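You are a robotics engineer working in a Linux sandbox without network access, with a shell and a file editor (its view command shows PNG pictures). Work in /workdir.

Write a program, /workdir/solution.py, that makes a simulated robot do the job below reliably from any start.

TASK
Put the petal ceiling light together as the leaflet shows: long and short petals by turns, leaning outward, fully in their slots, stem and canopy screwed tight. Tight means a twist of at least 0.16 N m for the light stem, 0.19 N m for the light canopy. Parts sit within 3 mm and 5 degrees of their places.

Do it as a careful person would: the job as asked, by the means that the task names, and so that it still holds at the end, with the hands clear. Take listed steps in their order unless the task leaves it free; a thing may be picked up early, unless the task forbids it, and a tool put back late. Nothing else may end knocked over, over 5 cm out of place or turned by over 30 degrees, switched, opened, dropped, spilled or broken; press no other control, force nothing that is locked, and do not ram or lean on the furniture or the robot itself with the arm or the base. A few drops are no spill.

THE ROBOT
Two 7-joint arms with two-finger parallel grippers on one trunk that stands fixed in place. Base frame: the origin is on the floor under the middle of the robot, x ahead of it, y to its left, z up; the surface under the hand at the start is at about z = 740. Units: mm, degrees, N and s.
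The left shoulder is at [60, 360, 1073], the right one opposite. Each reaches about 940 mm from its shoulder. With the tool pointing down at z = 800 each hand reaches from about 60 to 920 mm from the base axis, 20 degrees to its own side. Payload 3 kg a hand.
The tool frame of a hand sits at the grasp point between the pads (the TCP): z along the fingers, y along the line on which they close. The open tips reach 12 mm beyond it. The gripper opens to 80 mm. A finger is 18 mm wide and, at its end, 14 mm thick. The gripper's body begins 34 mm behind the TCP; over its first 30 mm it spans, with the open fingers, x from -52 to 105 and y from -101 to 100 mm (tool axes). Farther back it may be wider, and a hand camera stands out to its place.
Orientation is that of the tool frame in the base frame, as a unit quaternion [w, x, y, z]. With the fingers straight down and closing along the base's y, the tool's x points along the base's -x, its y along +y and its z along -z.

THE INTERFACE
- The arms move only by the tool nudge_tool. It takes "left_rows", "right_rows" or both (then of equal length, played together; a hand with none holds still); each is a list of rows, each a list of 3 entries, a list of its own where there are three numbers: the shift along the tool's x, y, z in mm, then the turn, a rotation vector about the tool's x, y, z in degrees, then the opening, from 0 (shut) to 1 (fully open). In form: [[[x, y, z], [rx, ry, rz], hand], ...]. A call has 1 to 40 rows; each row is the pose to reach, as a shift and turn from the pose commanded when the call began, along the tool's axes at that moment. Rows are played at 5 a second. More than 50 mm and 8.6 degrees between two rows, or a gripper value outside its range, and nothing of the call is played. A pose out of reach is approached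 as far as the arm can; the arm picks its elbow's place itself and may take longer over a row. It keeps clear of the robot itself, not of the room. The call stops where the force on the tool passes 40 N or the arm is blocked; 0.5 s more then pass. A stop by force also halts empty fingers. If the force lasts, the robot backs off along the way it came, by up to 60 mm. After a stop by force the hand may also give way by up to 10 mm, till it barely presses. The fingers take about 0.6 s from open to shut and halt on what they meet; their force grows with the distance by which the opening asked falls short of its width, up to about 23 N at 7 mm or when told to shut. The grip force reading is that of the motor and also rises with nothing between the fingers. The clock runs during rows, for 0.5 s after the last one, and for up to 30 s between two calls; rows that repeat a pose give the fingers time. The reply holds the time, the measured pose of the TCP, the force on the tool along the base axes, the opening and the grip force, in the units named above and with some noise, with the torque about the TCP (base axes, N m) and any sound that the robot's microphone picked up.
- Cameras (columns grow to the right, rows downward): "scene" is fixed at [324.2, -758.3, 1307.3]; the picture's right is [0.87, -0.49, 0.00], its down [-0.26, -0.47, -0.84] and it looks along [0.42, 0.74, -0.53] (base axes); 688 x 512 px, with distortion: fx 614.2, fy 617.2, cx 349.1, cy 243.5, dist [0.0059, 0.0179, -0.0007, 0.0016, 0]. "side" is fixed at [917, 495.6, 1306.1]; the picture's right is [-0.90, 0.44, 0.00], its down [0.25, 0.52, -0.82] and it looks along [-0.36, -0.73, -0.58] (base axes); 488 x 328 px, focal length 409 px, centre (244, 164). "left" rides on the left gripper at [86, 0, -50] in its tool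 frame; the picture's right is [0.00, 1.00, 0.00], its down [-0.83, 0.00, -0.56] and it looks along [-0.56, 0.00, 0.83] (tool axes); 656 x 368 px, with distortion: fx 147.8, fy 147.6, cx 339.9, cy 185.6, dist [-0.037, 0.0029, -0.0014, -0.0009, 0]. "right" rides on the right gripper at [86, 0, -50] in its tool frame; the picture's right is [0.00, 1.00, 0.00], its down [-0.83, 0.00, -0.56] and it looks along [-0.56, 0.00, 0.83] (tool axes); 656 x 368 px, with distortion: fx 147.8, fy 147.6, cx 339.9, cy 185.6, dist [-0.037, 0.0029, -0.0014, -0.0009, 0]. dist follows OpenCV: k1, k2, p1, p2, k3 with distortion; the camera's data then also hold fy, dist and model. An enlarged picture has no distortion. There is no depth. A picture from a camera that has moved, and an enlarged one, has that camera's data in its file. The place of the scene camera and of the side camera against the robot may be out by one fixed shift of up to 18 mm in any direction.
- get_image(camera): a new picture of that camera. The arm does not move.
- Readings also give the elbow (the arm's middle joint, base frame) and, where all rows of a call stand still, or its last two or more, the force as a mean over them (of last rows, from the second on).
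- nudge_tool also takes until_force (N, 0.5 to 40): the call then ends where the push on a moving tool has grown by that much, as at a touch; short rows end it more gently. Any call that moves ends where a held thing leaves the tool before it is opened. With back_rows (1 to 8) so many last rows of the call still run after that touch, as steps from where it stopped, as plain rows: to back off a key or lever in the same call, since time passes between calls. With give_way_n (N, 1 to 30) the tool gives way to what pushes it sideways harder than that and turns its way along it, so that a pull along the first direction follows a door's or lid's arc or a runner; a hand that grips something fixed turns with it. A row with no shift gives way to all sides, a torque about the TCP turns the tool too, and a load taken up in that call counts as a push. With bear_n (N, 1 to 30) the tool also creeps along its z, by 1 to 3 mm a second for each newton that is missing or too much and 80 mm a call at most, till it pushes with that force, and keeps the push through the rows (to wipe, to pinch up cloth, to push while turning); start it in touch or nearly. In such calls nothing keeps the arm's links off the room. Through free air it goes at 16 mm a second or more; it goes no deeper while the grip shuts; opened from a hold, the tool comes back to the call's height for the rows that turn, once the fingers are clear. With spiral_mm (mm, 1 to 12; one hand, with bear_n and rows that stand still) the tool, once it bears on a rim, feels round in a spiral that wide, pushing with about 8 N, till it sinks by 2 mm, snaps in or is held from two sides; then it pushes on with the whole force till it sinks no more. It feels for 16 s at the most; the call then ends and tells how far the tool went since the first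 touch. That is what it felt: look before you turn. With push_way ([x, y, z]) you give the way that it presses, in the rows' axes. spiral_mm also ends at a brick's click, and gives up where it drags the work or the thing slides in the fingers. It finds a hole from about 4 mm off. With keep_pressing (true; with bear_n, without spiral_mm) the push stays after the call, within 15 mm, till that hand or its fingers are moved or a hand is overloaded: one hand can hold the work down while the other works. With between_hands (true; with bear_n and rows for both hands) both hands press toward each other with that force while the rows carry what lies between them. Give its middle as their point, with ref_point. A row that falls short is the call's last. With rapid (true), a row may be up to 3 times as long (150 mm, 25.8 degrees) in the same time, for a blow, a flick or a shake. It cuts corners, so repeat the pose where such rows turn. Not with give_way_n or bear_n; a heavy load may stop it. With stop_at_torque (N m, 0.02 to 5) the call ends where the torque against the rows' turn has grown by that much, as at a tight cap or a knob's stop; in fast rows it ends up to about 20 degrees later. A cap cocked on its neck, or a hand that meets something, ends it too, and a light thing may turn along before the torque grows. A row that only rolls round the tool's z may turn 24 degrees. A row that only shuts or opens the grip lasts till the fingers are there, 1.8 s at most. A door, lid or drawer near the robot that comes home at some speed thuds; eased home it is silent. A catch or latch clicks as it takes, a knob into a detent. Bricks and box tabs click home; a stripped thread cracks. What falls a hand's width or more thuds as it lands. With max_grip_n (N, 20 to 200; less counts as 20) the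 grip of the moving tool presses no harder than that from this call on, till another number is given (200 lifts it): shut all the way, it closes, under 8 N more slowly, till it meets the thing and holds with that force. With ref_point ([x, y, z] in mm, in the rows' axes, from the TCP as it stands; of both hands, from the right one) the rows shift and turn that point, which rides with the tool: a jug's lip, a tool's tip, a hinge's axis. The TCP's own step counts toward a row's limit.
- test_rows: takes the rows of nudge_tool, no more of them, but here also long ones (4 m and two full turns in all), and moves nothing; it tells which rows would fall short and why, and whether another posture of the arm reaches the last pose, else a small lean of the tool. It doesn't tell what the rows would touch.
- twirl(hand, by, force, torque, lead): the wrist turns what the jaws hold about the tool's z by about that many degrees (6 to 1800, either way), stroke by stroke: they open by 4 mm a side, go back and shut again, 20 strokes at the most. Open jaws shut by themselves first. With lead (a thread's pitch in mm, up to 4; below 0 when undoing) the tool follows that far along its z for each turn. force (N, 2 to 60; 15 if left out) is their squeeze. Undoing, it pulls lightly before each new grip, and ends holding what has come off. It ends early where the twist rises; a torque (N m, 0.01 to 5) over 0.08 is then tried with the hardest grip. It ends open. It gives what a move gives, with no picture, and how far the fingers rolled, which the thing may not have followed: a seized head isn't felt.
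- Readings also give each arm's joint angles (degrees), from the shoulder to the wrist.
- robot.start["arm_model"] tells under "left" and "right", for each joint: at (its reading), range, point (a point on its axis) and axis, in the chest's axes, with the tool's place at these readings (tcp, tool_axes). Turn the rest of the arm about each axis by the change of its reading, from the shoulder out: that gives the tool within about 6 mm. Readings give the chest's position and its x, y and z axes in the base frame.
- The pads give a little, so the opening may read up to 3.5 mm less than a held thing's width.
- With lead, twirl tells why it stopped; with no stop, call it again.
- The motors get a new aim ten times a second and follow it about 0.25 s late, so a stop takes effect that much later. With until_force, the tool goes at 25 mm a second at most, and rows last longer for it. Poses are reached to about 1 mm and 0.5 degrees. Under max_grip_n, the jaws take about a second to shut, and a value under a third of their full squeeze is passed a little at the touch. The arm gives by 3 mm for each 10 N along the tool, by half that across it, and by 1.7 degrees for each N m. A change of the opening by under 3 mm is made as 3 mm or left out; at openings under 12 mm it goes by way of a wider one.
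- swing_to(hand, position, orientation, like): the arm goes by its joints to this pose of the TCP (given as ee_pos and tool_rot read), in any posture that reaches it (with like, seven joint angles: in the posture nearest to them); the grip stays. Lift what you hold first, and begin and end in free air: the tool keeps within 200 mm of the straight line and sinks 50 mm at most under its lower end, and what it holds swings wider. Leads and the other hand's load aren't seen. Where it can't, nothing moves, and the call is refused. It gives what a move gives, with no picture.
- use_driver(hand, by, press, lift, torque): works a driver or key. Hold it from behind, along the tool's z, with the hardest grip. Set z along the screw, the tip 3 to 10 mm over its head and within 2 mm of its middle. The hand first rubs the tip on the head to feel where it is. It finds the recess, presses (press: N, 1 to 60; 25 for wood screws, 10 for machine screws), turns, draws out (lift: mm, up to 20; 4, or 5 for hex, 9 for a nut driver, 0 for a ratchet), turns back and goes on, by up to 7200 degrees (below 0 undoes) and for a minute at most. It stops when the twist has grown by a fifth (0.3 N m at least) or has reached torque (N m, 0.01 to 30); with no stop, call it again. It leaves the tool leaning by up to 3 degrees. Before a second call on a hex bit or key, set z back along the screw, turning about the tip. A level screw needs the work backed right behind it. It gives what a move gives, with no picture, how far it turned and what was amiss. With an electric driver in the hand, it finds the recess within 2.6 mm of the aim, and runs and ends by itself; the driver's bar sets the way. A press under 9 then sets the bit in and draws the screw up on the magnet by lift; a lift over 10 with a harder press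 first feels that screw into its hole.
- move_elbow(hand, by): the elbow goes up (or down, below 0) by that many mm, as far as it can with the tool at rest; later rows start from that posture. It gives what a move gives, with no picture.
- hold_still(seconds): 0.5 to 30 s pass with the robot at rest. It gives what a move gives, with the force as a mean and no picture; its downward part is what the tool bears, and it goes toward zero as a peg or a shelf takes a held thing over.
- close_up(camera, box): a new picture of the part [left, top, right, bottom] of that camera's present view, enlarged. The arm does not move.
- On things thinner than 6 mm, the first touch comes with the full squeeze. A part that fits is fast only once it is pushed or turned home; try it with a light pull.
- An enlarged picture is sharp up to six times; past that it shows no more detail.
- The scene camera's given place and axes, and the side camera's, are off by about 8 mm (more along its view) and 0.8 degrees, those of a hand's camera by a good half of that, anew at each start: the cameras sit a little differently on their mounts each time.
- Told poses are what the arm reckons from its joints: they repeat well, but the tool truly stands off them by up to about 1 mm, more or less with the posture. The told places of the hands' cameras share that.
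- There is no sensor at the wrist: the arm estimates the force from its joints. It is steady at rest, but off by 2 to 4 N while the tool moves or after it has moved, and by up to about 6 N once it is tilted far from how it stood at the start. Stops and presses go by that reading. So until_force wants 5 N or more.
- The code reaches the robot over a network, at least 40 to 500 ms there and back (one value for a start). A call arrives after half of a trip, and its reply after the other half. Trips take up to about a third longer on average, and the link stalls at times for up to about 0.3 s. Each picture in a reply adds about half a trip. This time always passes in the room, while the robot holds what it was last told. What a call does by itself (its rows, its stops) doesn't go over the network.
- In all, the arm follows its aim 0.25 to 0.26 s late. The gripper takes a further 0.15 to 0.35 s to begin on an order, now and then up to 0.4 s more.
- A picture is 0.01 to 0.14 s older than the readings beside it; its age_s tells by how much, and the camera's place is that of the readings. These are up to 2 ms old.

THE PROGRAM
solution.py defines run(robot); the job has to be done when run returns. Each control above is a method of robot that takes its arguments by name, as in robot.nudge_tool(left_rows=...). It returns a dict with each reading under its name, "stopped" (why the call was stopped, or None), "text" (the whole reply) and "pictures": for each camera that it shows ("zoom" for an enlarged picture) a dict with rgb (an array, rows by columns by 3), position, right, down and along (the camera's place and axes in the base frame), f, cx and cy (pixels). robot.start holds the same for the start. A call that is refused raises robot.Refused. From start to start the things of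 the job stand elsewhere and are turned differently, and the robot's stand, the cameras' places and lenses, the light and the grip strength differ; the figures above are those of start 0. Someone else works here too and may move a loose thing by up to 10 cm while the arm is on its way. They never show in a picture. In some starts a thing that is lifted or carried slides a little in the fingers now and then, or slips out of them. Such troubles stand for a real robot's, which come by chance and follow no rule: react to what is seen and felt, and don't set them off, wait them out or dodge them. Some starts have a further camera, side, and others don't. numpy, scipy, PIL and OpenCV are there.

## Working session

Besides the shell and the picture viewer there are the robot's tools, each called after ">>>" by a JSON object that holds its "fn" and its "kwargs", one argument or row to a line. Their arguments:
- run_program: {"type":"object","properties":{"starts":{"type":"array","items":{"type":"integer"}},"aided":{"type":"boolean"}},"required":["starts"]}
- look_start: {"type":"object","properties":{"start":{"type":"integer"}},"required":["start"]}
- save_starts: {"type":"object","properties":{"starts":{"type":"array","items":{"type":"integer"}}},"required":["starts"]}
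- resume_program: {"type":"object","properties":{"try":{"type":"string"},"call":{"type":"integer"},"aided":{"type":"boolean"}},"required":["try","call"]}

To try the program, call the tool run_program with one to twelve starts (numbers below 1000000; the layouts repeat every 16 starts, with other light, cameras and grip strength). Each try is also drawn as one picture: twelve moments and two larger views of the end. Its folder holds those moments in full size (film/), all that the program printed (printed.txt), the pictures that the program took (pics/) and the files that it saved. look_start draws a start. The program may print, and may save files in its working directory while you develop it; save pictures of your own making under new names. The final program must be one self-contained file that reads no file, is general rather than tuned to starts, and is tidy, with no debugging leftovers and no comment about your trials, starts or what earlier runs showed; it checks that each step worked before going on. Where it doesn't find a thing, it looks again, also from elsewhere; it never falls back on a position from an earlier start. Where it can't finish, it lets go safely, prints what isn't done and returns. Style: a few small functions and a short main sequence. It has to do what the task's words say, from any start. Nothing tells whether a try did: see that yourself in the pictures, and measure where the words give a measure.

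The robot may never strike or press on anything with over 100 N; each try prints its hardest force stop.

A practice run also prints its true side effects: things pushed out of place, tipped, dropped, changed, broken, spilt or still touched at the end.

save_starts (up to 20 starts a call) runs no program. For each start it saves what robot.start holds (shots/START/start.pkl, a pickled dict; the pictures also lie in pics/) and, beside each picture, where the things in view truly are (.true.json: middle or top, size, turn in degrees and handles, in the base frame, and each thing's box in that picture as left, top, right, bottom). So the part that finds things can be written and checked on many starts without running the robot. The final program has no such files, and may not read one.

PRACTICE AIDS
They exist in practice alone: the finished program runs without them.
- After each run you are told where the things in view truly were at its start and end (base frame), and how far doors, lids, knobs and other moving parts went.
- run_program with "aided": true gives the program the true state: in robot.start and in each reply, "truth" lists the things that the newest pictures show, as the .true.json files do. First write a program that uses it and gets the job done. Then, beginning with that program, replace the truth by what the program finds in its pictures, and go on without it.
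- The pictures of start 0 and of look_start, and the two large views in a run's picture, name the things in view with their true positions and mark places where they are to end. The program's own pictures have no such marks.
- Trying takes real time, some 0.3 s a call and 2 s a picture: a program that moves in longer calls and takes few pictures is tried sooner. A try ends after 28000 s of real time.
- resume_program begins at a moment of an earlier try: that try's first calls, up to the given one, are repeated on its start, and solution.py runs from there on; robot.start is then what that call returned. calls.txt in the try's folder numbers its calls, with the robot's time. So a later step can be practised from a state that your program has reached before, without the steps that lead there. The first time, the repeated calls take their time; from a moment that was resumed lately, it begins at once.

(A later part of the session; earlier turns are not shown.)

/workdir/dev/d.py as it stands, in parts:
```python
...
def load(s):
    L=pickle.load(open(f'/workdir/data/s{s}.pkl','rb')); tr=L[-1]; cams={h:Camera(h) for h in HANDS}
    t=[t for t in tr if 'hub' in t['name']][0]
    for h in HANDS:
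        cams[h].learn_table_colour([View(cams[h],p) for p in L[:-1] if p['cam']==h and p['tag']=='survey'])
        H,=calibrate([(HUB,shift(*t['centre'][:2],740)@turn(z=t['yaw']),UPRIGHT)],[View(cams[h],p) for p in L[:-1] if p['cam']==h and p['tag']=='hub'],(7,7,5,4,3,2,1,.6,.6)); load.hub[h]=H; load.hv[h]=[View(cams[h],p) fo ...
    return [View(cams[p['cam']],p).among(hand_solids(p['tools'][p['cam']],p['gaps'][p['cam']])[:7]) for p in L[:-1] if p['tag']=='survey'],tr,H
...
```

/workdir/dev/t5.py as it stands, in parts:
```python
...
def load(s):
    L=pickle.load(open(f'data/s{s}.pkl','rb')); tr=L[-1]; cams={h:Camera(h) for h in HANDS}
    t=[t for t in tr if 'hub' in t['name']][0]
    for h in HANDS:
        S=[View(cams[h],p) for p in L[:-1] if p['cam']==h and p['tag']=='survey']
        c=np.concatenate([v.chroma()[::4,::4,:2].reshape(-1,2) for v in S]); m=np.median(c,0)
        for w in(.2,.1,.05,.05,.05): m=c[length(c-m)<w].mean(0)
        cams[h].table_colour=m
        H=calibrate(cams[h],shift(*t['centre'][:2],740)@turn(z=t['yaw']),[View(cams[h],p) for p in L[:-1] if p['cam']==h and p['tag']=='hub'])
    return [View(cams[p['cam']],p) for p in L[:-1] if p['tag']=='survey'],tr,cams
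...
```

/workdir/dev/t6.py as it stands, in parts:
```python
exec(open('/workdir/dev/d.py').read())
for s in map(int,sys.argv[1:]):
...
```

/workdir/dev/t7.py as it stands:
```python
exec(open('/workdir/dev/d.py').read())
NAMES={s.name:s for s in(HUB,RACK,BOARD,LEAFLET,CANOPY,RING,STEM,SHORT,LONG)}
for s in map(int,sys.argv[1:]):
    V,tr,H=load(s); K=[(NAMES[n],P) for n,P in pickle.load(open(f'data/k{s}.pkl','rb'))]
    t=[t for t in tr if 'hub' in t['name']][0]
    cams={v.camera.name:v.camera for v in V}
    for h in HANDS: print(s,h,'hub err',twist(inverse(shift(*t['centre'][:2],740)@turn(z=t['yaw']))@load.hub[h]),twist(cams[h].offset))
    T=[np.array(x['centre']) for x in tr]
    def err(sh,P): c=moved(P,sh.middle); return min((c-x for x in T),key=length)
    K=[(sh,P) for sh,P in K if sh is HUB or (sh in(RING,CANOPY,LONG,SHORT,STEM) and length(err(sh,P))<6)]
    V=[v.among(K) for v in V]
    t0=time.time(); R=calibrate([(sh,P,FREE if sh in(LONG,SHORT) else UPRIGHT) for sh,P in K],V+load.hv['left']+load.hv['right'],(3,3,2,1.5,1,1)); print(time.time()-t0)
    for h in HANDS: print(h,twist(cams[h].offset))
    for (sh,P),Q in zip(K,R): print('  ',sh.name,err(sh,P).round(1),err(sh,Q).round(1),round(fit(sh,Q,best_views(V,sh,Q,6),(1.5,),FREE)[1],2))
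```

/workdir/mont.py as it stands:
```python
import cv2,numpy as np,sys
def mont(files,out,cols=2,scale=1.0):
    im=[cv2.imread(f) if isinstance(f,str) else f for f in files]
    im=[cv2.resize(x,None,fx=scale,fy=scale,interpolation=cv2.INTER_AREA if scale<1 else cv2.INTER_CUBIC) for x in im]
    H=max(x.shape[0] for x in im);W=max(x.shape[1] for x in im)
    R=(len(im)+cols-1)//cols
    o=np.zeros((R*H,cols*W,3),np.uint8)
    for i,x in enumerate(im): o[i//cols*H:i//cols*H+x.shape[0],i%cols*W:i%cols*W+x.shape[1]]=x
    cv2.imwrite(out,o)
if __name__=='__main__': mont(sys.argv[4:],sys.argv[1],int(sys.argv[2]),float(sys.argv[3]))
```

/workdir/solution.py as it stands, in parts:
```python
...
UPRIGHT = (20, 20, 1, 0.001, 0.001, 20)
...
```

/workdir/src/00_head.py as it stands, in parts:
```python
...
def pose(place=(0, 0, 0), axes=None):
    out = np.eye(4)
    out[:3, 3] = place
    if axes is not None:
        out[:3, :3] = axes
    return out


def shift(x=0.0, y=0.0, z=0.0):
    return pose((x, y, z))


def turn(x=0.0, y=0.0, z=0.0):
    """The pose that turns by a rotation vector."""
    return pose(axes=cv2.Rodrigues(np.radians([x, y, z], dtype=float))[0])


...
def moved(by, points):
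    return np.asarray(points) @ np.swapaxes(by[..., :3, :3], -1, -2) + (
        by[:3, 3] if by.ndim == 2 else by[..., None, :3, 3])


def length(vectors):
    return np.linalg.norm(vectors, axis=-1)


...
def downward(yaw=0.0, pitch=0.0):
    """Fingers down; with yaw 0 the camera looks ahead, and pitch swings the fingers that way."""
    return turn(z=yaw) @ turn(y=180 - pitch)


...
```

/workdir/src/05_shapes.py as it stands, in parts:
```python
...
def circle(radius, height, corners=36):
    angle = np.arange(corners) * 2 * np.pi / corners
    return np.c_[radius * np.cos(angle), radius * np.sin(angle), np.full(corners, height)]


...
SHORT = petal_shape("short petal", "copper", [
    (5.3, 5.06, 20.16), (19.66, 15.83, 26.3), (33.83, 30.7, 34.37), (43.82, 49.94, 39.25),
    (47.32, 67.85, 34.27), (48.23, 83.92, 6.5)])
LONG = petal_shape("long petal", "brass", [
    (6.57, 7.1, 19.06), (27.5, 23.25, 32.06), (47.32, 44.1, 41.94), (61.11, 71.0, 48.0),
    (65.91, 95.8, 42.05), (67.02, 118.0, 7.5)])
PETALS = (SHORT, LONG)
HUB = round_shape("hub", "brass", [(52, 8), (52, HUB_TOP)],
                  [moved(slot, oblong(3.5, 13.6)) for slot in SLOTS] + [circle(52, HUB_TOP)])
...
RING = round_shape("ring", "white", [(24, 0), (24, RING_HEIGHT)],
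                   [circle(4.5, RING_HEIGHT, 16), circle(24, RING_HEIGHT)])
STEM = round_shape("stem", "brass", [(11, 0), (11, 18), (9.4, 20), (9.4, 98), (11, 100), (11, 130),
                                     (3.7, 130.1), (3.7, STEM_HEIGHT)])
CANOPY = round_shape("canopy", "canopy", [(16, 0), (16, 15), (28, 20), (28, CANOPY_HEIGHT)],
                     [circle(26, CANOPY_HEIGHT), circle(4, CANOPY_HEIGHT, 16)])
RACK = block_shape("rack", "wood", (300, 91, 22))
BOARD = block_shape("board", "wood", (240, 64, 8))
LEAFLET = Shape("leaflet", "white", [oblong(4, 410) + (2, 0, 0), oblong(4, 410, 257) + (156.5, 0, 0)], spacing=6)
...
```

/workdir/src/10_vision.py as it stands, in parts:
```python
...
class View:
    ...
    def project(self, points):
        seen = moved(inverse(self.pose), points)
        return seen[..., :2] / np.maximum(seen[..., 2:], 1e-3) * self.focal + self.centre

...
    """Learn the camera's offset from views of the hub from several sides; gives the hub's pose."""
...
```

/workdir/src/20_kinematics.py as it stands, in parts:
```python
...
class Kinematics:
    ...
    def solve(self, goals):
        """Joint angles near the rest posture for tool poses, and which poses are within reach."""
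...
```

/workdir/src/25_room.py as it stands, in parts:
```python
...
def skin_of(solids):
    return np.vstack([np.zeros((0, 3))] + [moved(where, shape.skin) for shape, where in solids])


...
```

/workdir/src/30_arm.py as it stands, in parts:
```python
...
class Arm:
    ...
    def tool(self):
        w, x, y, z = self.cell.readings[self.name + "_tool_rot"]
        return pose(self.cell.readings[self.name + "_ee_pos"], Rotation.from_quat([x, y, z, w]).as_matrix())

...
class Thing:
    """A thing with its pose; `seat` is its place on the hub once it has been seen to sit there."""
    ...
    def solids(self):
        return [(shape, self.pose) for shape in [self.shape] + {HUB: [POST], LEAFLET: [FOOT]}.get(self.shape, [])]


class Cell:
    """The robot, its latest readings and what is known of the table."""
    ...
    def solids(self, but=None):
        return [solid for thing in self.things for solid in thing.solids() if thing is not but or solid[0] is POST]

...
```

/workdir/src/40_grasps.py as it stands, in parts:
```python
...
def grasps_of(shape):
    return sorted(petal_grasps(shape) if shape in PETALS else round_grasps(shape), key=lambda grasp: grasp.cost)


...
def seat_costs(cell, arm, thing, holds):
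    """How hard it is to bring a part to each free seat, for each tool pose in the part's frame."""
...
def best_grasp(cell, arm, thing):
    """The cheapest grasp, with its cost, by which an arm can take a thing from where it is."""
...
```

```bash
    """Look at a part closely, and at the hub too if it is near; gives the views."""
    views = views_of(cell, arm, thing)
    locate(cell, thing, views)
    if length(thing.pose[:2, 3] - cell.hub.pose[:2, 3]) < 60:
        locate(cell, cell.hub, [arm.picture_of(cell.hub)] + views)
    return views


def bring(cell, arm, thing, views):
    """Take a part and bring it to its seat, passing it on where needed; gives the arm that holds it there."""
    grasp = pick(cell, arm, thing, views)
    for _ in range(4):
        if grasp.final and np.isfinite(seat_costs(cell, arm, thing, [inverse(arm.grip)]).min()):
            insert(cell, arm)
            return arm
        if thing.shape not in PETALS and inverse(arm.grip)[2, 2] < -0.4:
            break
        arm, grasp = hand_over(cell, arm)
    set_down(cell, arm)
    return None


def install(cell, shape):
    """Get one more part of a shape into its seat, or at least a step nearer to that."""
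    thing, arm = choose(cell, shape)
    arm.other.park()
    views = examine(cell, arm, thing)
    if seat_under(cell, thing, 12 if shape in SCREWED else 1.5) is None:
        arm = bring(cell, arm, thing, views)
        if arm is None:
            return
        if shape in SCREWED:
            run_down(cell, arm)
        let_go(arm)
        examine(cell, arm, thing)
    elif shape in SCREWED:
        grip_on_axis(cell, arm, thing)
        run_down(cell, arm)
        let_go(arm)
        examine(cell, arm, thing)
    seat = seat_under(cell, thing, 1.5)
    if seat is not None and (shape not in SCREWED or tighten(cell, arm, thing)):
        thing.seat = seat


def empty_hands(cell):
    """Put down what the hands still hold."""
    for arm in sorted(cell.arms, key=lambda arm: arm.held is not None):
        if arm.held and arm.gap > 0.5:
            arm.other.park()
            set_down(cell, arm)
        elif arm.opening == 0:
            let_go(arm, 30)


def missing(cell):
    return [shape for shape, count in PARTS.items() if len(cell.mounted(shape)) < count]


def run(robot):
    cell, troubles, look_again = Cell(robot), [], True
    for _ in range(45):
        try:
            empty_hands(cell)
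            if look_again:
                take_stock(cell)
                look_again = False
            if not missing(cell) or len(troubles) > 12:
                break
            install(cell, missing(cell)[0])
        except Trouble as trouble:
            troubles.append(trouble)
            look_again = look_again or isinstance(trouble, Lost)
    for arm in cell.arms:
        with contextlib.suppress(Trouble):
            arm.park()
    if missing(cell):
        print("Not done:", ", ".join(shape.name for shape in missing(cell)), "-", *troubles[-1:])
EOF
python3 - <<'EOF'
p='src/00_head.py'; s=open(p).read()
s=s.replace("import copy\nimport itertools","import collections\nimport contextlib\nimport copy\nimport functools\nimport itertools")
s=s.replace('ARM_RADIUS = 72.0','ARM_RADIUS = 72.0\nAPPROACH, HOVER = 60.0, 35.0\nPITCH, PRESS = 1.25, 8.0')
s=s.replace('''    """A step did not work out."""
''','''    """A step did not work out."""


class Lost(Trouble):
    """The table is not as it was thought to be."""
''')
open(p,'w').write(s)
p='src/05_shapes.py'; s=open(p).read()
s=s.replace("        self.skin = thinned(skin, spacing)\n","        self.skin = thinned(skin, spacing)\n        self.probe = thinned(skin, 7)\n")
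s=s.replace('''# Parts of a hand''','''# The parts in the leaflet's order, how far each goes into its seat, and where the round ones sit.
PARTS = {RING: 1, SHORT: 5, LONG: 5, STEM: 1, CANOPY: 1}
SCREWED = (STEM, CANOPY)
ENTRY = {RING: POST_TOP - HUB_TOP, SHORT: 16.0, LONG: 16.0, STEM: 9.0, CANOPY: 9.0}
SEAT_HEIGHT = {RING: HUB_TOP, STEM: HUB_TOP + RING_HEIGHT, CANOPY: HUB_TOP + RING_HEIGHT + 130}

# Parts of a hand''')
open(p,'w').write(s)
p='src/10_vision.py'; s=open(p).read()
s=s.replace("        self.offset = np.eye(4)\n","        self.offset, self.learnt = np.eye(4), False\n")
s=s.replace("UPRIGHT = (20, 20, 1, 0.001, 0.001, 20)\n","UPRIGHT = (20, 20, 1, 0.001, 0.001, 20)\nLEVEL = (20, 20, 0.05, 0.001, 0.001, 20)\nFIXED = (0.001,) * 6\n")
s=s[:s.index('def calibrate(')]+'''def calibrate(camera, hub, views, reaches):
    """Learn the camera's offset from views of the hub from several sides; gives the hub's pose."""
    hub, leeway = shift(z=TABLE - hub[2, 3]) @ hub, (20, 20, 0.001, 0.001, 0.001, 20, 4, 4, 4, 0.5, 0.5, 0.5)
    for reach in reaches:
        found = [find_edges(view, HUB, hub, reach) for view in views]
        rows = np.vstack([np.c_[motion_rows(*edges[:2], hub), -motion_rows(*edges[:2], view.pose)]
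                          for view, edges in zip(views, found)])
        _, _, way, strength, pixel_size = map(np.concatenate, zip(*found))
        so_far = np.r_[np.zeros(6), twist(camera.offset)]
        step = robust_step(rows, way, strength / 30, 0.1 + pixel_size, reach, so_far, leeway)
        hub, camera.offset = hub @ untwist(step[:6]), camera.offset @ untwist(step[6:])
    return hub


'''
open(p,'w').write(s)
p='src/30_arm.py'; s=open(p).read()
s=s.replace("self.shape, self.pose, self.seat = shape, where, None","self.shape, self.pose, self.seat, self.tried = shape, where, None, []")
s=s.replace("self.things, self.clutter = [], np.zeros((0, 3))","self.things, self.clutter, self.surveys = [], np.zeros((0, 3)), 0")
open(p,'w').write(s)
EOF
cat v/t6a.txt v/t6b.txt | grep -E '==|!!!|Error' | cut -c1-200 | tr '\n' ' '; pgrep -f t6.py
```

```text
3067
3069
```

```bash
cd /workdir && ls -la src
sleep 200; pgrep -f t6.py; cat v/t6a.txt v/t6b.txt | grep -E '==|!!!|Error' | cut -c1-200
```

```text
total 96
drwxr-xr-x  2 agent agent  4096 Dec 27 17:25 .
drwxr-xr-x 10 agent agent  4096 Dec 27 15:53 ..
-rw-r--r--  1 agent agent  2342 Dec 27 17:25 00_head.py
-rw-r--r--  1 agent agent  7298 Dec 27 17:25 05_shapes.py
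-rw-r--r--  1 agent agent 12273 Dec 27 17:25 10_vision.py
-rw-r--r--  1 agent agent  9191 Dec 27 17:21 15_search.py
-rw-r--r--  1 agent agent  2881 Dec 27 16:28 20_kinematics.py
-rw-r--r--  1 agent agent  2802 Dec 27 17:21 25_room.py
-rw-r--r--  1 agent agent  9235 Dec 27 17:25 30_arm.py
-rw-r--r--  1 agent agent  7252 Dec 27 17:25 35_looking.py
-rw-r--r--  1 agent agent  6788 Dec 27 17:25 40_grasps.py
-rw-r--r--  1 agent agent 11310 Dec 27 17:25 45_handling.py
-rw-r--r--  1 agent agent  3939 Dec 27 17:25 50_main.py
== 0
== 1
== 2
== 3
== 4
== 5
== 6
== 7
stem 3s 1  [789  20 823] e6 !!!
== 8
== 9
== 10
== 11
== 12
== 13
== 14
== 15
```

```bash
cd /workdir && python3 - <<'EOF'
p='dev/d.py'; s=open(p).read()
s=s.replace("H,=calibrate([(HUB,shift(*t['centre'][:2],740)@turn(z=t['yaw']),UPRIGHT)],","H=calibrate(cams[h],shift(*t['centre'][:2],740)@turn(z=t['yaw']),")
s+='''NAMES={s.name:s for s in(HUB,RACK,BOARD,LEAFLET,CANOPY,RING,STEM,SHORT,LONG)}
class Fake:
    class Refused(Exception): pass
    def __init__(s,lay): s.start=pickle.load(open(f'/workdir/shots/{lay}/start.pkl','rb'))
def setpose(arm,T):
    q=Rotation.from_matrix(T[:3,:3]).as_quat(); r=arm.cell.readings; r[arm.name+'_ee_pos']=T[:3,3]; r[arm.name+'_tool_rot']=[q[3],*q[:3]]; r[arm.name+'_joint angles']=arm.kinematics.solve(T)[0][0]
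def fake(lay):
    c=Cell(Fake(lay)); K,c.clutter=pickle.load(open(f'/workdir/data/k{lay+16}.pkl','rb')); c.things=[Thing(NAMES[n],P) for n,P in K]
    for a in c.arms: setpose(a,shift(310,570*a.side,1090)@downward())
    return c
def gdesc(g,P):
    T=P@g.tool; return f"{'F' if g.final else ''}w{g.width:.0f}/{g.opening:.0f}@{g.tool[2,3]:.0f} tilt{np.degrees(np.arccos(-T[2,2])):.0f} c{g.cost:.1f}"
'''
open(p,'w').write(s)
EOF
cat > dev/t8.py <<'EOF'
exec(open('/workdir/dev/d.py').read())
t=time.time(); print([ (len(grasps_of(s)),sum(g.final for g in grasps_of(s))) for s in PARTS],time.time()-t)
for lay in map(int,sys.argv[1:]):
    c=fake(lay); t=time.time(); out=[]
    sc={s.name[0]+a.name[0]:''.join('x' if np.isinf(v) else str(min(9,int(v))) for v in seat_costs(c,a,c.of(s)[0],[g.tool for g in grasps_of(s) if g.final]).min(0)) for s in PETALS for a in c.arms}
    for shape in PARTS:
        while c.of(shape):
            R=[(*best_grasp(c,a,th),th,a) for th in c.of(shape) for a in c.arms]; cost,g,th,a=min(R,key=lambda r:r[0])
            m=moved(th.pose,shape.middle).round().astype(int)
            if g is None: out.append(f'!!!NONE {shape.name} {m}')
            elif cost>7.5 or (shape not in PETALS and not g.final): out.append(f'{shape.name[:2]}{m[:2]} {a.name[0]} {cost:.1f} {gdesc(g,th.pose)}')
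            c.things.remove(th)
    print(lay,f'{time.time()-t:.0f}s',len(c.clutter),sc,'\n   ','; '.join(out),flush=True)
EOF
(python3 dev/t8.py 0 1 2 3 4 5 6 7 > v/t8a.txt 2>&1 & python3 dev/t8.py 8 9 10 11 12 13 14 15 > v/t8b.txt 2>&1; wait); cat v/t8a.txt v/t8b.txt | cut -c1-420
```

```text
Still running in the background as job /tmp/bash_jobs.1000/b1b92ec4cd8e (pid 3138).
```

```bash
cd /workdir; pgrep -af t8.py; cat v/t8a.txt v/t8b.txt | cut -c1-420
```

```text
[(588, 28), (12679, 14), (9584, 14), (300, 4), (188, 4)] 3.4274587631225586
0 104s 61504 {'sr': '0000000000', 'sl': '000000001x', 'lr': '0000000000', 'll': '00000000xx'} 
    !!!NONE short petal [797 116 752]
1 74s 41161 {'sr': '0000000000', 'sl': '0000000000', 'lr': '0000000000', 'll': '0000000000'} 
    sh[741  41] r 10.0 w39/51@50 tilt31 c7.9; st[841 -80] r 5.9 w22/36@119 tilt15 c5.0; ca[ 841 -160] r 5.6 w56/70@29 tilt15 c5.0
2 76s 56912 {'sr': '0000000000', 'sl': '00000000x0', 'lr': '0000000000', 'll': '00000000x0'} 
    lo[ 601 -461] r 10.1 w48/60@71 tilt21 c7.7
3 82s 63416 {'sr': '0x00000000', 'sl': 'x000000001', 'lr': '0x10000000', 'll': 'x00000000x'} 
    sh[734  76] l 10.1 w39/46@47 tilt17 c8.3; st[838 -29] r 5.9 w22/36@119 tilt30 c5.0; ca[ 819 -121] r 5.4 w56/70@29 tilt15 c5.0
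4 73s 65432 {'sr': '0000000000', 'sl': '0000000000', 'lr': '0000000000', 'll': '0000000000'} 
    !!!NONE short petal [833 103 747]
5 80s 45541 {'sr': '0000000000', 'sl': 'x0000000xx', 'lr': '1000000000', 'll': 'x0000000xx'} 
    !!!NONE short petal [882 159 747]; !!!NONE long petal [ 481 -264  751]
6 60s 46734 {'sr': '00000x1000', 'sl': '00000000x1', 'lr': '00000x1000', 'll': '00000000x1'} 
    !!!NONE long petal [ 471 -325  752]; st[ 785 -102] r 5.3 w22/36@119 tilt15 c5.0; ca[ 796 -175] r 5.3 w56/70@29 tilt0 c5.0
7 85s 92796 {'sr': '0000000000', 'sl': '0000000000', 'lr': '0000000000', 'll': '0000000000'} 
    !!!NONE short petal [724 301 748]; !!!NONE short petal [865 274 748]; lo[ 492 -224] l 9.1 w48/60@69 tilt31 c7.7; st[789  20] l 5.4 w22/36@119 tilt15 c5.0
[(588, 28), (12679, 14), (9584, 14), (300, 4), (188, 4)] 3.7142271995544434
8 81s 64834 {'sr': '0000000000', 'sl': '0000000000', 'lr': '0000000000', 'll': '0000000000'} 
    lo[ 594 -325] r 7.6 w48/68@67 tilt14 c5.3; st[789 -30] r 5.4 w22/36@119 tilt15 c5.0
9 77s 99220 {'sr': '0000000000', 'sl': '0000000000', 'lr': '0000000000', 'll': '0000000000'} 
    !!!NONE long petal [661 -44 744]; st[793  20] l 5.4 w22/36@119 tilt15 c5.0
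10 77s 54936 {'sr': '0000000000', 'sl': '0000000000', 'lr': '0000000000', 'll': '0000000000'} 
    !!!NONE short petal [937 259 753]; !!!NONE short petal [654 141 746]; st[825 -65] r 5.6 w22/36@119 tilt15 c5.0; ca[ 830 -143] r 5.4 w56/70@29 tilt15 c5.0
11 83s 70816 {'sr': '0000000000', 'sl': '0000000000', 'lr': '0000000000', 'll': '0000000000'} 
    sh[440 176] r 8.9 w39/51@46 tilt30 c7.9; !!!NONE short petal [583 234 747]; !!!NONE short petal [701 281 750]; !!!NONE short petal [817 280 747]
12 96s 88928 {'sr': 'xxx0000000', 'sl': 'x000000000', 'lr': 'xxx0000000', 'll': 'x000000000'} 
    !!!NONE short petal [691 165 747]; !!!NONE short petal [519 193 747]; !!!NONE short petal [745 341 747]; st[789  20] l 5.4 w22/36@119 tilt15 c5.0
13 79s 54899 {'sr': '0000000000', 'sl': '0000000000', 'lr': '0000000000', 'll': '0000000000'} 
    !!!NONE short petal [579  71 752]; !!!NONE short petal [862 175 745]
14 82s 136855 {'sr': '0000000000', 'sl': '0000000000', 'lr': '0000000000', 'll': '0000000000'} 
    sh[733 110] l 8.2 w13/21@-15 tilt12 c6.8; st[839  71] l 5.9 w22/36@119 tilt15 c5.0; ca[840 -10] r 6.9 w56/70@29 tilt30 c5.0
15 87s 67372 {'sr': '20000000xx', 'sl': '0000000010', 'lr': 'x0000000xx', 'll': '00000000x0'} 
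    !!!NONE long petal [ 519 -207  754]; !!!NONE long petal [ 518 -334  747]; st[792 -31] r 5.4 w22/36@119 tilt15 c5.0
```

```bash
cd /workdir && cat > dev/map.py <<'EOF'
exec(open('/workdir/dev/d.py').read())
def hmap(c,extra=None):
    im=np.full((760,1300,3),255,np.uint8)
    def dots(P,col,r):
        P=P[np.argsort(P[:,2])]
        for x,y,z in P:
            k=1-min(1,(z-740)/150)*.8; u,v=int(700-y),int(1050-x); cv2.rectangle(im,(u-r,v-r),(u+r,v+r),[int(k*q) for q in col],-1)
    dots(c.clutter,(200,200,255),2)
    for t in c.things: dots(skin_of(t.solids()),(255,220,150) if t.shape not in PARTS else (60,255,60),1)
    return im
if __name__=='__main__': mont([cv2.resize(hmap(fake(int(l))),None,fx=.55,fy=.55,interpolation=cv2.INTER_AREA) for l in sys.argv[1:]],'v/map.png',2)
EOF
python3 dev/map.py 0 7 11 12
```

```text
(no output)
```

View /workdir/v/map.png

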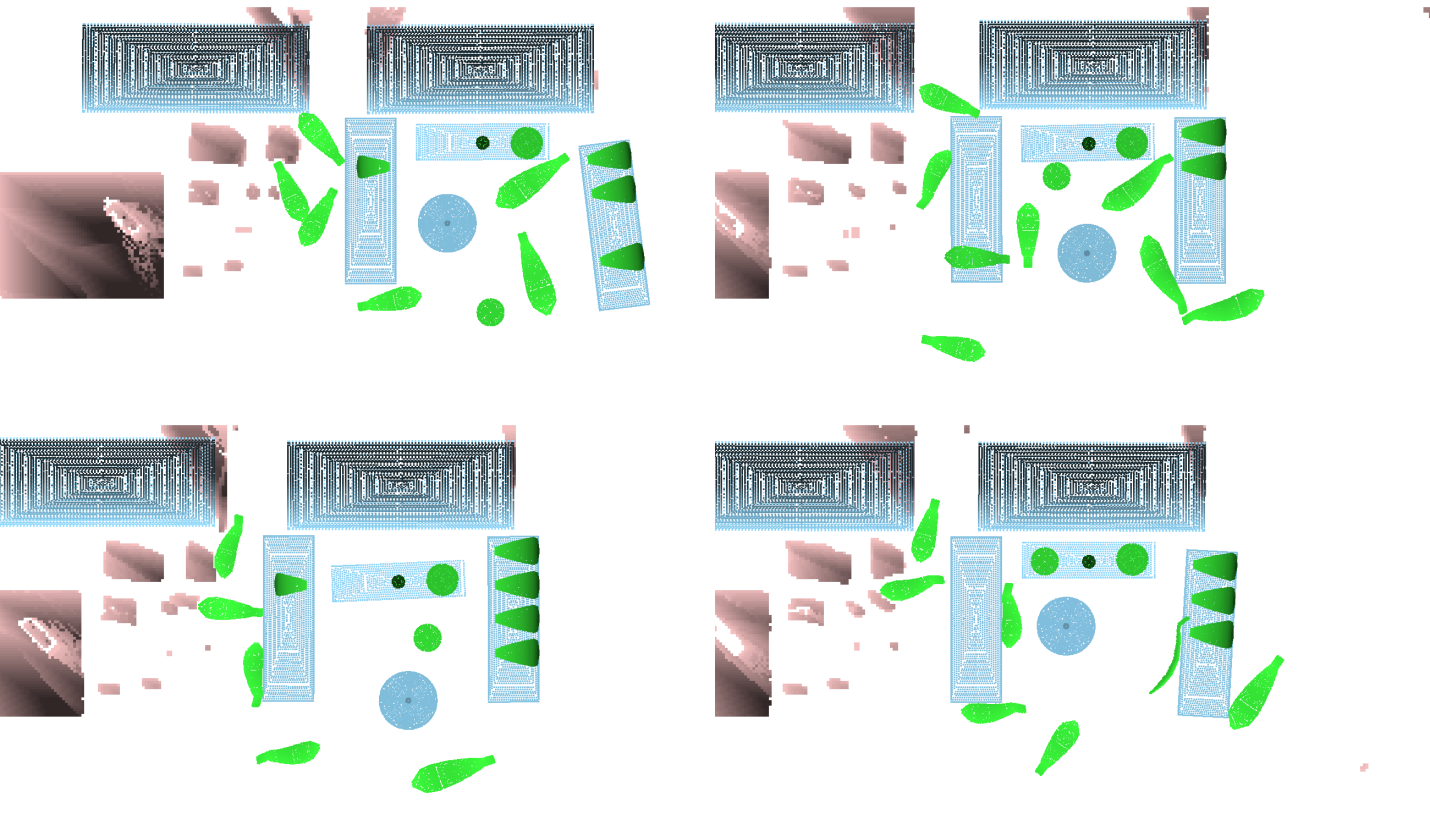

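```bash
cd /workdir && cat > dev/t9.py <<'EOF'
exec(open('/workdir/dev/d.py').read())
from scipy.spatial import ConvexHull
for sh in PETALS:
    V=sh.vertices; H=ConvexHull(V); seen=[]
    # centre of mass: area-weighted blade + tab
    S=sh.spine; seg=np.diff(S[:,:2],axis=0); L=length(seg); w=(S[1:,2]+S[:-1,2])/2; th=np.r_[3,2,np.ones(len(L)-2)*1.2]; mid=(S[1:,:2]+S[:-1,:2])/2; m=L*w*th; com=(mid*m[:,None]).sum(0)/m.sum(); com=np.array([com[0],0,com[1]]); print(sh.name,'com',com,'vol',m.sum())
for lay in range(16):
    c=fake(lay)
    for t in c.things:
        if t.shape in PETALS and t.pose[2,2]<.9:
            P=t.pose; sec=moved(P,t.shape.vertices).reshape(-1,4,3)[...,2]-740; roll=np.degrees(np.arcsin(abs(P[2,1])))
            if roll>10 or P[2,0]<0 or sec.min()>3:
                lo=sec.min(1); hi=sec.max(1); print(lay,t.shape.name[:2],moved(P,t.shape.middle)[:2].round().astype(int),f'roll{roll:.0f}','arch' if P[2,0]>0 else 'cup','lo',lo[[0,2,3,4,5,6,7,8]].round().astype(int),'hi',hi[[0,2,3,4,5,6,7,8]].round().astype(int))
EOF
python3 dev/t9.py
```

```text
short petal com [26.93  0.   29.53] vol 4439.094672657043
long petal com [41.14  0.   47.72] vol 6846.858274827441
0 sh [797 116] roll1 cup lo [ 7 16 15  7  1  1  7 14] hi [ 9 19 16  8  3  3  8 15]
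1 sh [741  41] roll29 arch lo [ 8 -2 -1  4  6  4  0  0] hi [15  7 10 17 23 24 17  4]
1 sh [553 164] roll0 cup lo [29 38 36 28 23 23 28 35] hi [30 40 37 29 24 24 29 36]
1 lo [ 675 -198] roll80 cup lo [21 21 18  9  3  0  4 23] hi [32 34 37 41 44 47 46 30]
2 lo [ 462 -277] roll2 cup lo [15 24 22 10  2  2  9 18] hi [17 27 23 12  4  4 11 19]
2 lo [ 601 -461] roll32 arch lo [11  1  2  7 10  7  2  2] hi [18 10 13 25 33 33 25  7]
3 sh [734  76] roll28 arch lo [10  0  0  5  7  5  0  0] hi [16  8 11 18 24 24 17  4]
3 sh [806 230] roll1 cup lo [31 40 38 30 25 25 31 38] hi [32 42 39 32 27 27 32 39]
3 sh [591 283] roll52 arch lo [ 9  2  1  3  3  0 -1  5] hi [18 13 17 24 30 32 26 11]
4 sh [833 103] roll28 arch lo [ 9 -1  0  4  7  5  0  1] hi [15  7 10 18 24 24 17  4]
4 lo [ 670 -241] roll0 cup lo [12 21 20  9  1  1  8 18] hi [14 24 21 10  2  2  9 19]
5 lo [ 481 -264] roll50 arch lo [7 0 0 2 4 2 0 8] hi [16 12 15 28 37 40 33 14]
5 lo [ 564 -327] roll56 arch lo [ 6  0  0  1  2  1  0 10] hi [16 12 16 28 38 41 36 17]
6 lo [ 471 -325] roll60 arch lo [ 5  0 -1  0  1 -1 -1 10] hi [15 12 16 28 37 41 36 17]
7 sh [724 301] roll27 arch lo [11  1  1  6  8  5  1  0] hi [17  9 11 19 24 24 17  4]
7 sh [581 223] roll1 cup lo [30 39 38 30 25 25 30 37] hi [32 42 39 32 26 26 32 38]
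7 lo [ 550 -119] roll31 arch lo [12  2  3  8 11  8  3  3] hi [19 11 14 26 34 34 25  7]
7 lo [719 -68] roll30 arch lo [11  2  3  8 12  9  4  4] hi [18 11 13 25 34 34 26  8]
7 lo [ 492 -224] roll32 arch lo [11  1  2  7 10  7  2  2] hi [18 10 13 25 33 33 24  7]
8 lo [ 594 -325] roll14 arch lo [ 9 -2  0  9 14 12  5  0] hi [13  4  6 17 25 25 16  2]
9 lo [661 -44] roll31 arch lo [ 4 -5 -4  2  6  3 -2 -1] hi [11  4  7 19 28 29 21  4]
10 sh [937 259] roll60 arch lo [ 7  2  1  3  3  2  2 12] hi [18 15 19 26 33 36 33 18]
10 sh [654 141] roll29 arch lo [ 8 -2 -1  3  6  4 -1  0] hi [15  7  9 17 23 23 17  4]
10 sh [782 211] roll0 cup lo [29 38 36 28 23 22 27 34] hi [31 41 37 29 24 23 29 35]
11 sh [440 176] roll29 arch lo [ 9 -1  0  5  7  5  1  1] hi [16  8 11 18 24 24 18  5]
11 sh [583 234] roll30 arch lo [11  0  1  5  6  4 -1 -1] hi [17  9 12 19 24 24 17  3]
11 sh [701 281] roll1 cup lo [ 7 16 14  6  0  0  5 12] hi [ 9 18 15  7  2  1  6 13]
11 sh [817 280] roll28 arch lo [ 9 -1  0  5  7  5  1  1] hi [15  7 10 18 24 24 18  5]
12 sh [691 165] roll29 arch lo [ 9 -1  0  4  6  4  0  0] hi [16  8 10 18 24 24 17  4]
12 sh [519 193] roll28 arch lo [10  0  1  5  7  4  0  0] hi [17  8 11 18 24 24 17  4]
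12 sh [745 341] roll28 arch lo [11  1  1  5  7  4  0 -1] hi [18  9 11 18 24 23 16  3]
12 lo [ 619 -126] roll80 arch lo [23 20 17 11  6  2  2 17] hi [34 33 36 43 48 49 44 25]
13 sh [579  71] roll63 arch lo [ 5  1  0  1  1  0  1 11] hi [16 14 18 25 32 35 32 17]
13 lo [ 611 -507] roll0 cup lo [27 34 31 17  5  1  5 12] hi [29 37 32 18  6  2  6 13]
14 sh [733 110] roll28 arch lo [11  1  2  6  8  5  0  0] hi [18  9 12 19 24 24 17  4]
15 lo [ 519 -207] roll57 arch lo [ 8  2  2  3  4  2  2 12] hi [18 15 18 31 40 43 37 18]
15 lo [ 518 -334] roll30 arch lo [ 9 -1  0  5  8  5 -1 -1] hi [16  8 10 22 30 30 21  4]
```

```bash
cd /workdir && cat > dev/t10.py <<'EOF'
exec(open('/workdir/dev/d.py').read())
L=pickle.load(open('data/s21.pkl','rb')); V,tr,H=load(21)
ps=[p for p in L[:-1] if p['tag']=='survey']
out=[]
for i in (3,4):
    v=V[i]; T=ps[i]['tools']['right']; g=ps[i]['gaps']['right']
    im=cv2.resize(v.rgb[...,::-1],None,fx=4,fy=4,interpolation=cv2.INTER_CUBIC)
    for x,col in((9,(0,255,0)),):
        for z in range(12,-35,-4):
            for y in range(0,29,4):
                u=v.project(moved(T,[x,g/2+y,z])); cv2.circle(im,tuple(((u+.5)*4).astype(int)),2,col if z and y else (0,0,255),-1)
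    out.append(im[1000:,1650:2450])
mont(out[1:],'v/f.png',1)
EOF
python3 dev/t10.py; python3 -c "
import pickle,cv2,numpy as np
d=pickle.load(open('/workdir/shots/0/start.pkl','rb'))
a=d['pictures']['right']['rgb'][200:368,330:500,::-1]; b=d['pictures']['scene']['rgb'][150:318,30:260,::-1]
f=cv2.imread('/workdir/v/f.png'); im=cv2.resize(np.hstack([a,b]),None,fx=3,fy=3,interpolation=cv2.INTER_CUBIC)
o=np.zeros((im.shape[0]+f.shape[0],im.shape[1],3),np.uint8); o[:im.shape[0]]=im; o[im.shape[0]:,:f.shape[1]]=f; cv2.imwrite('/workdir/v/f.png',o)"
```

```text
(no output)
```

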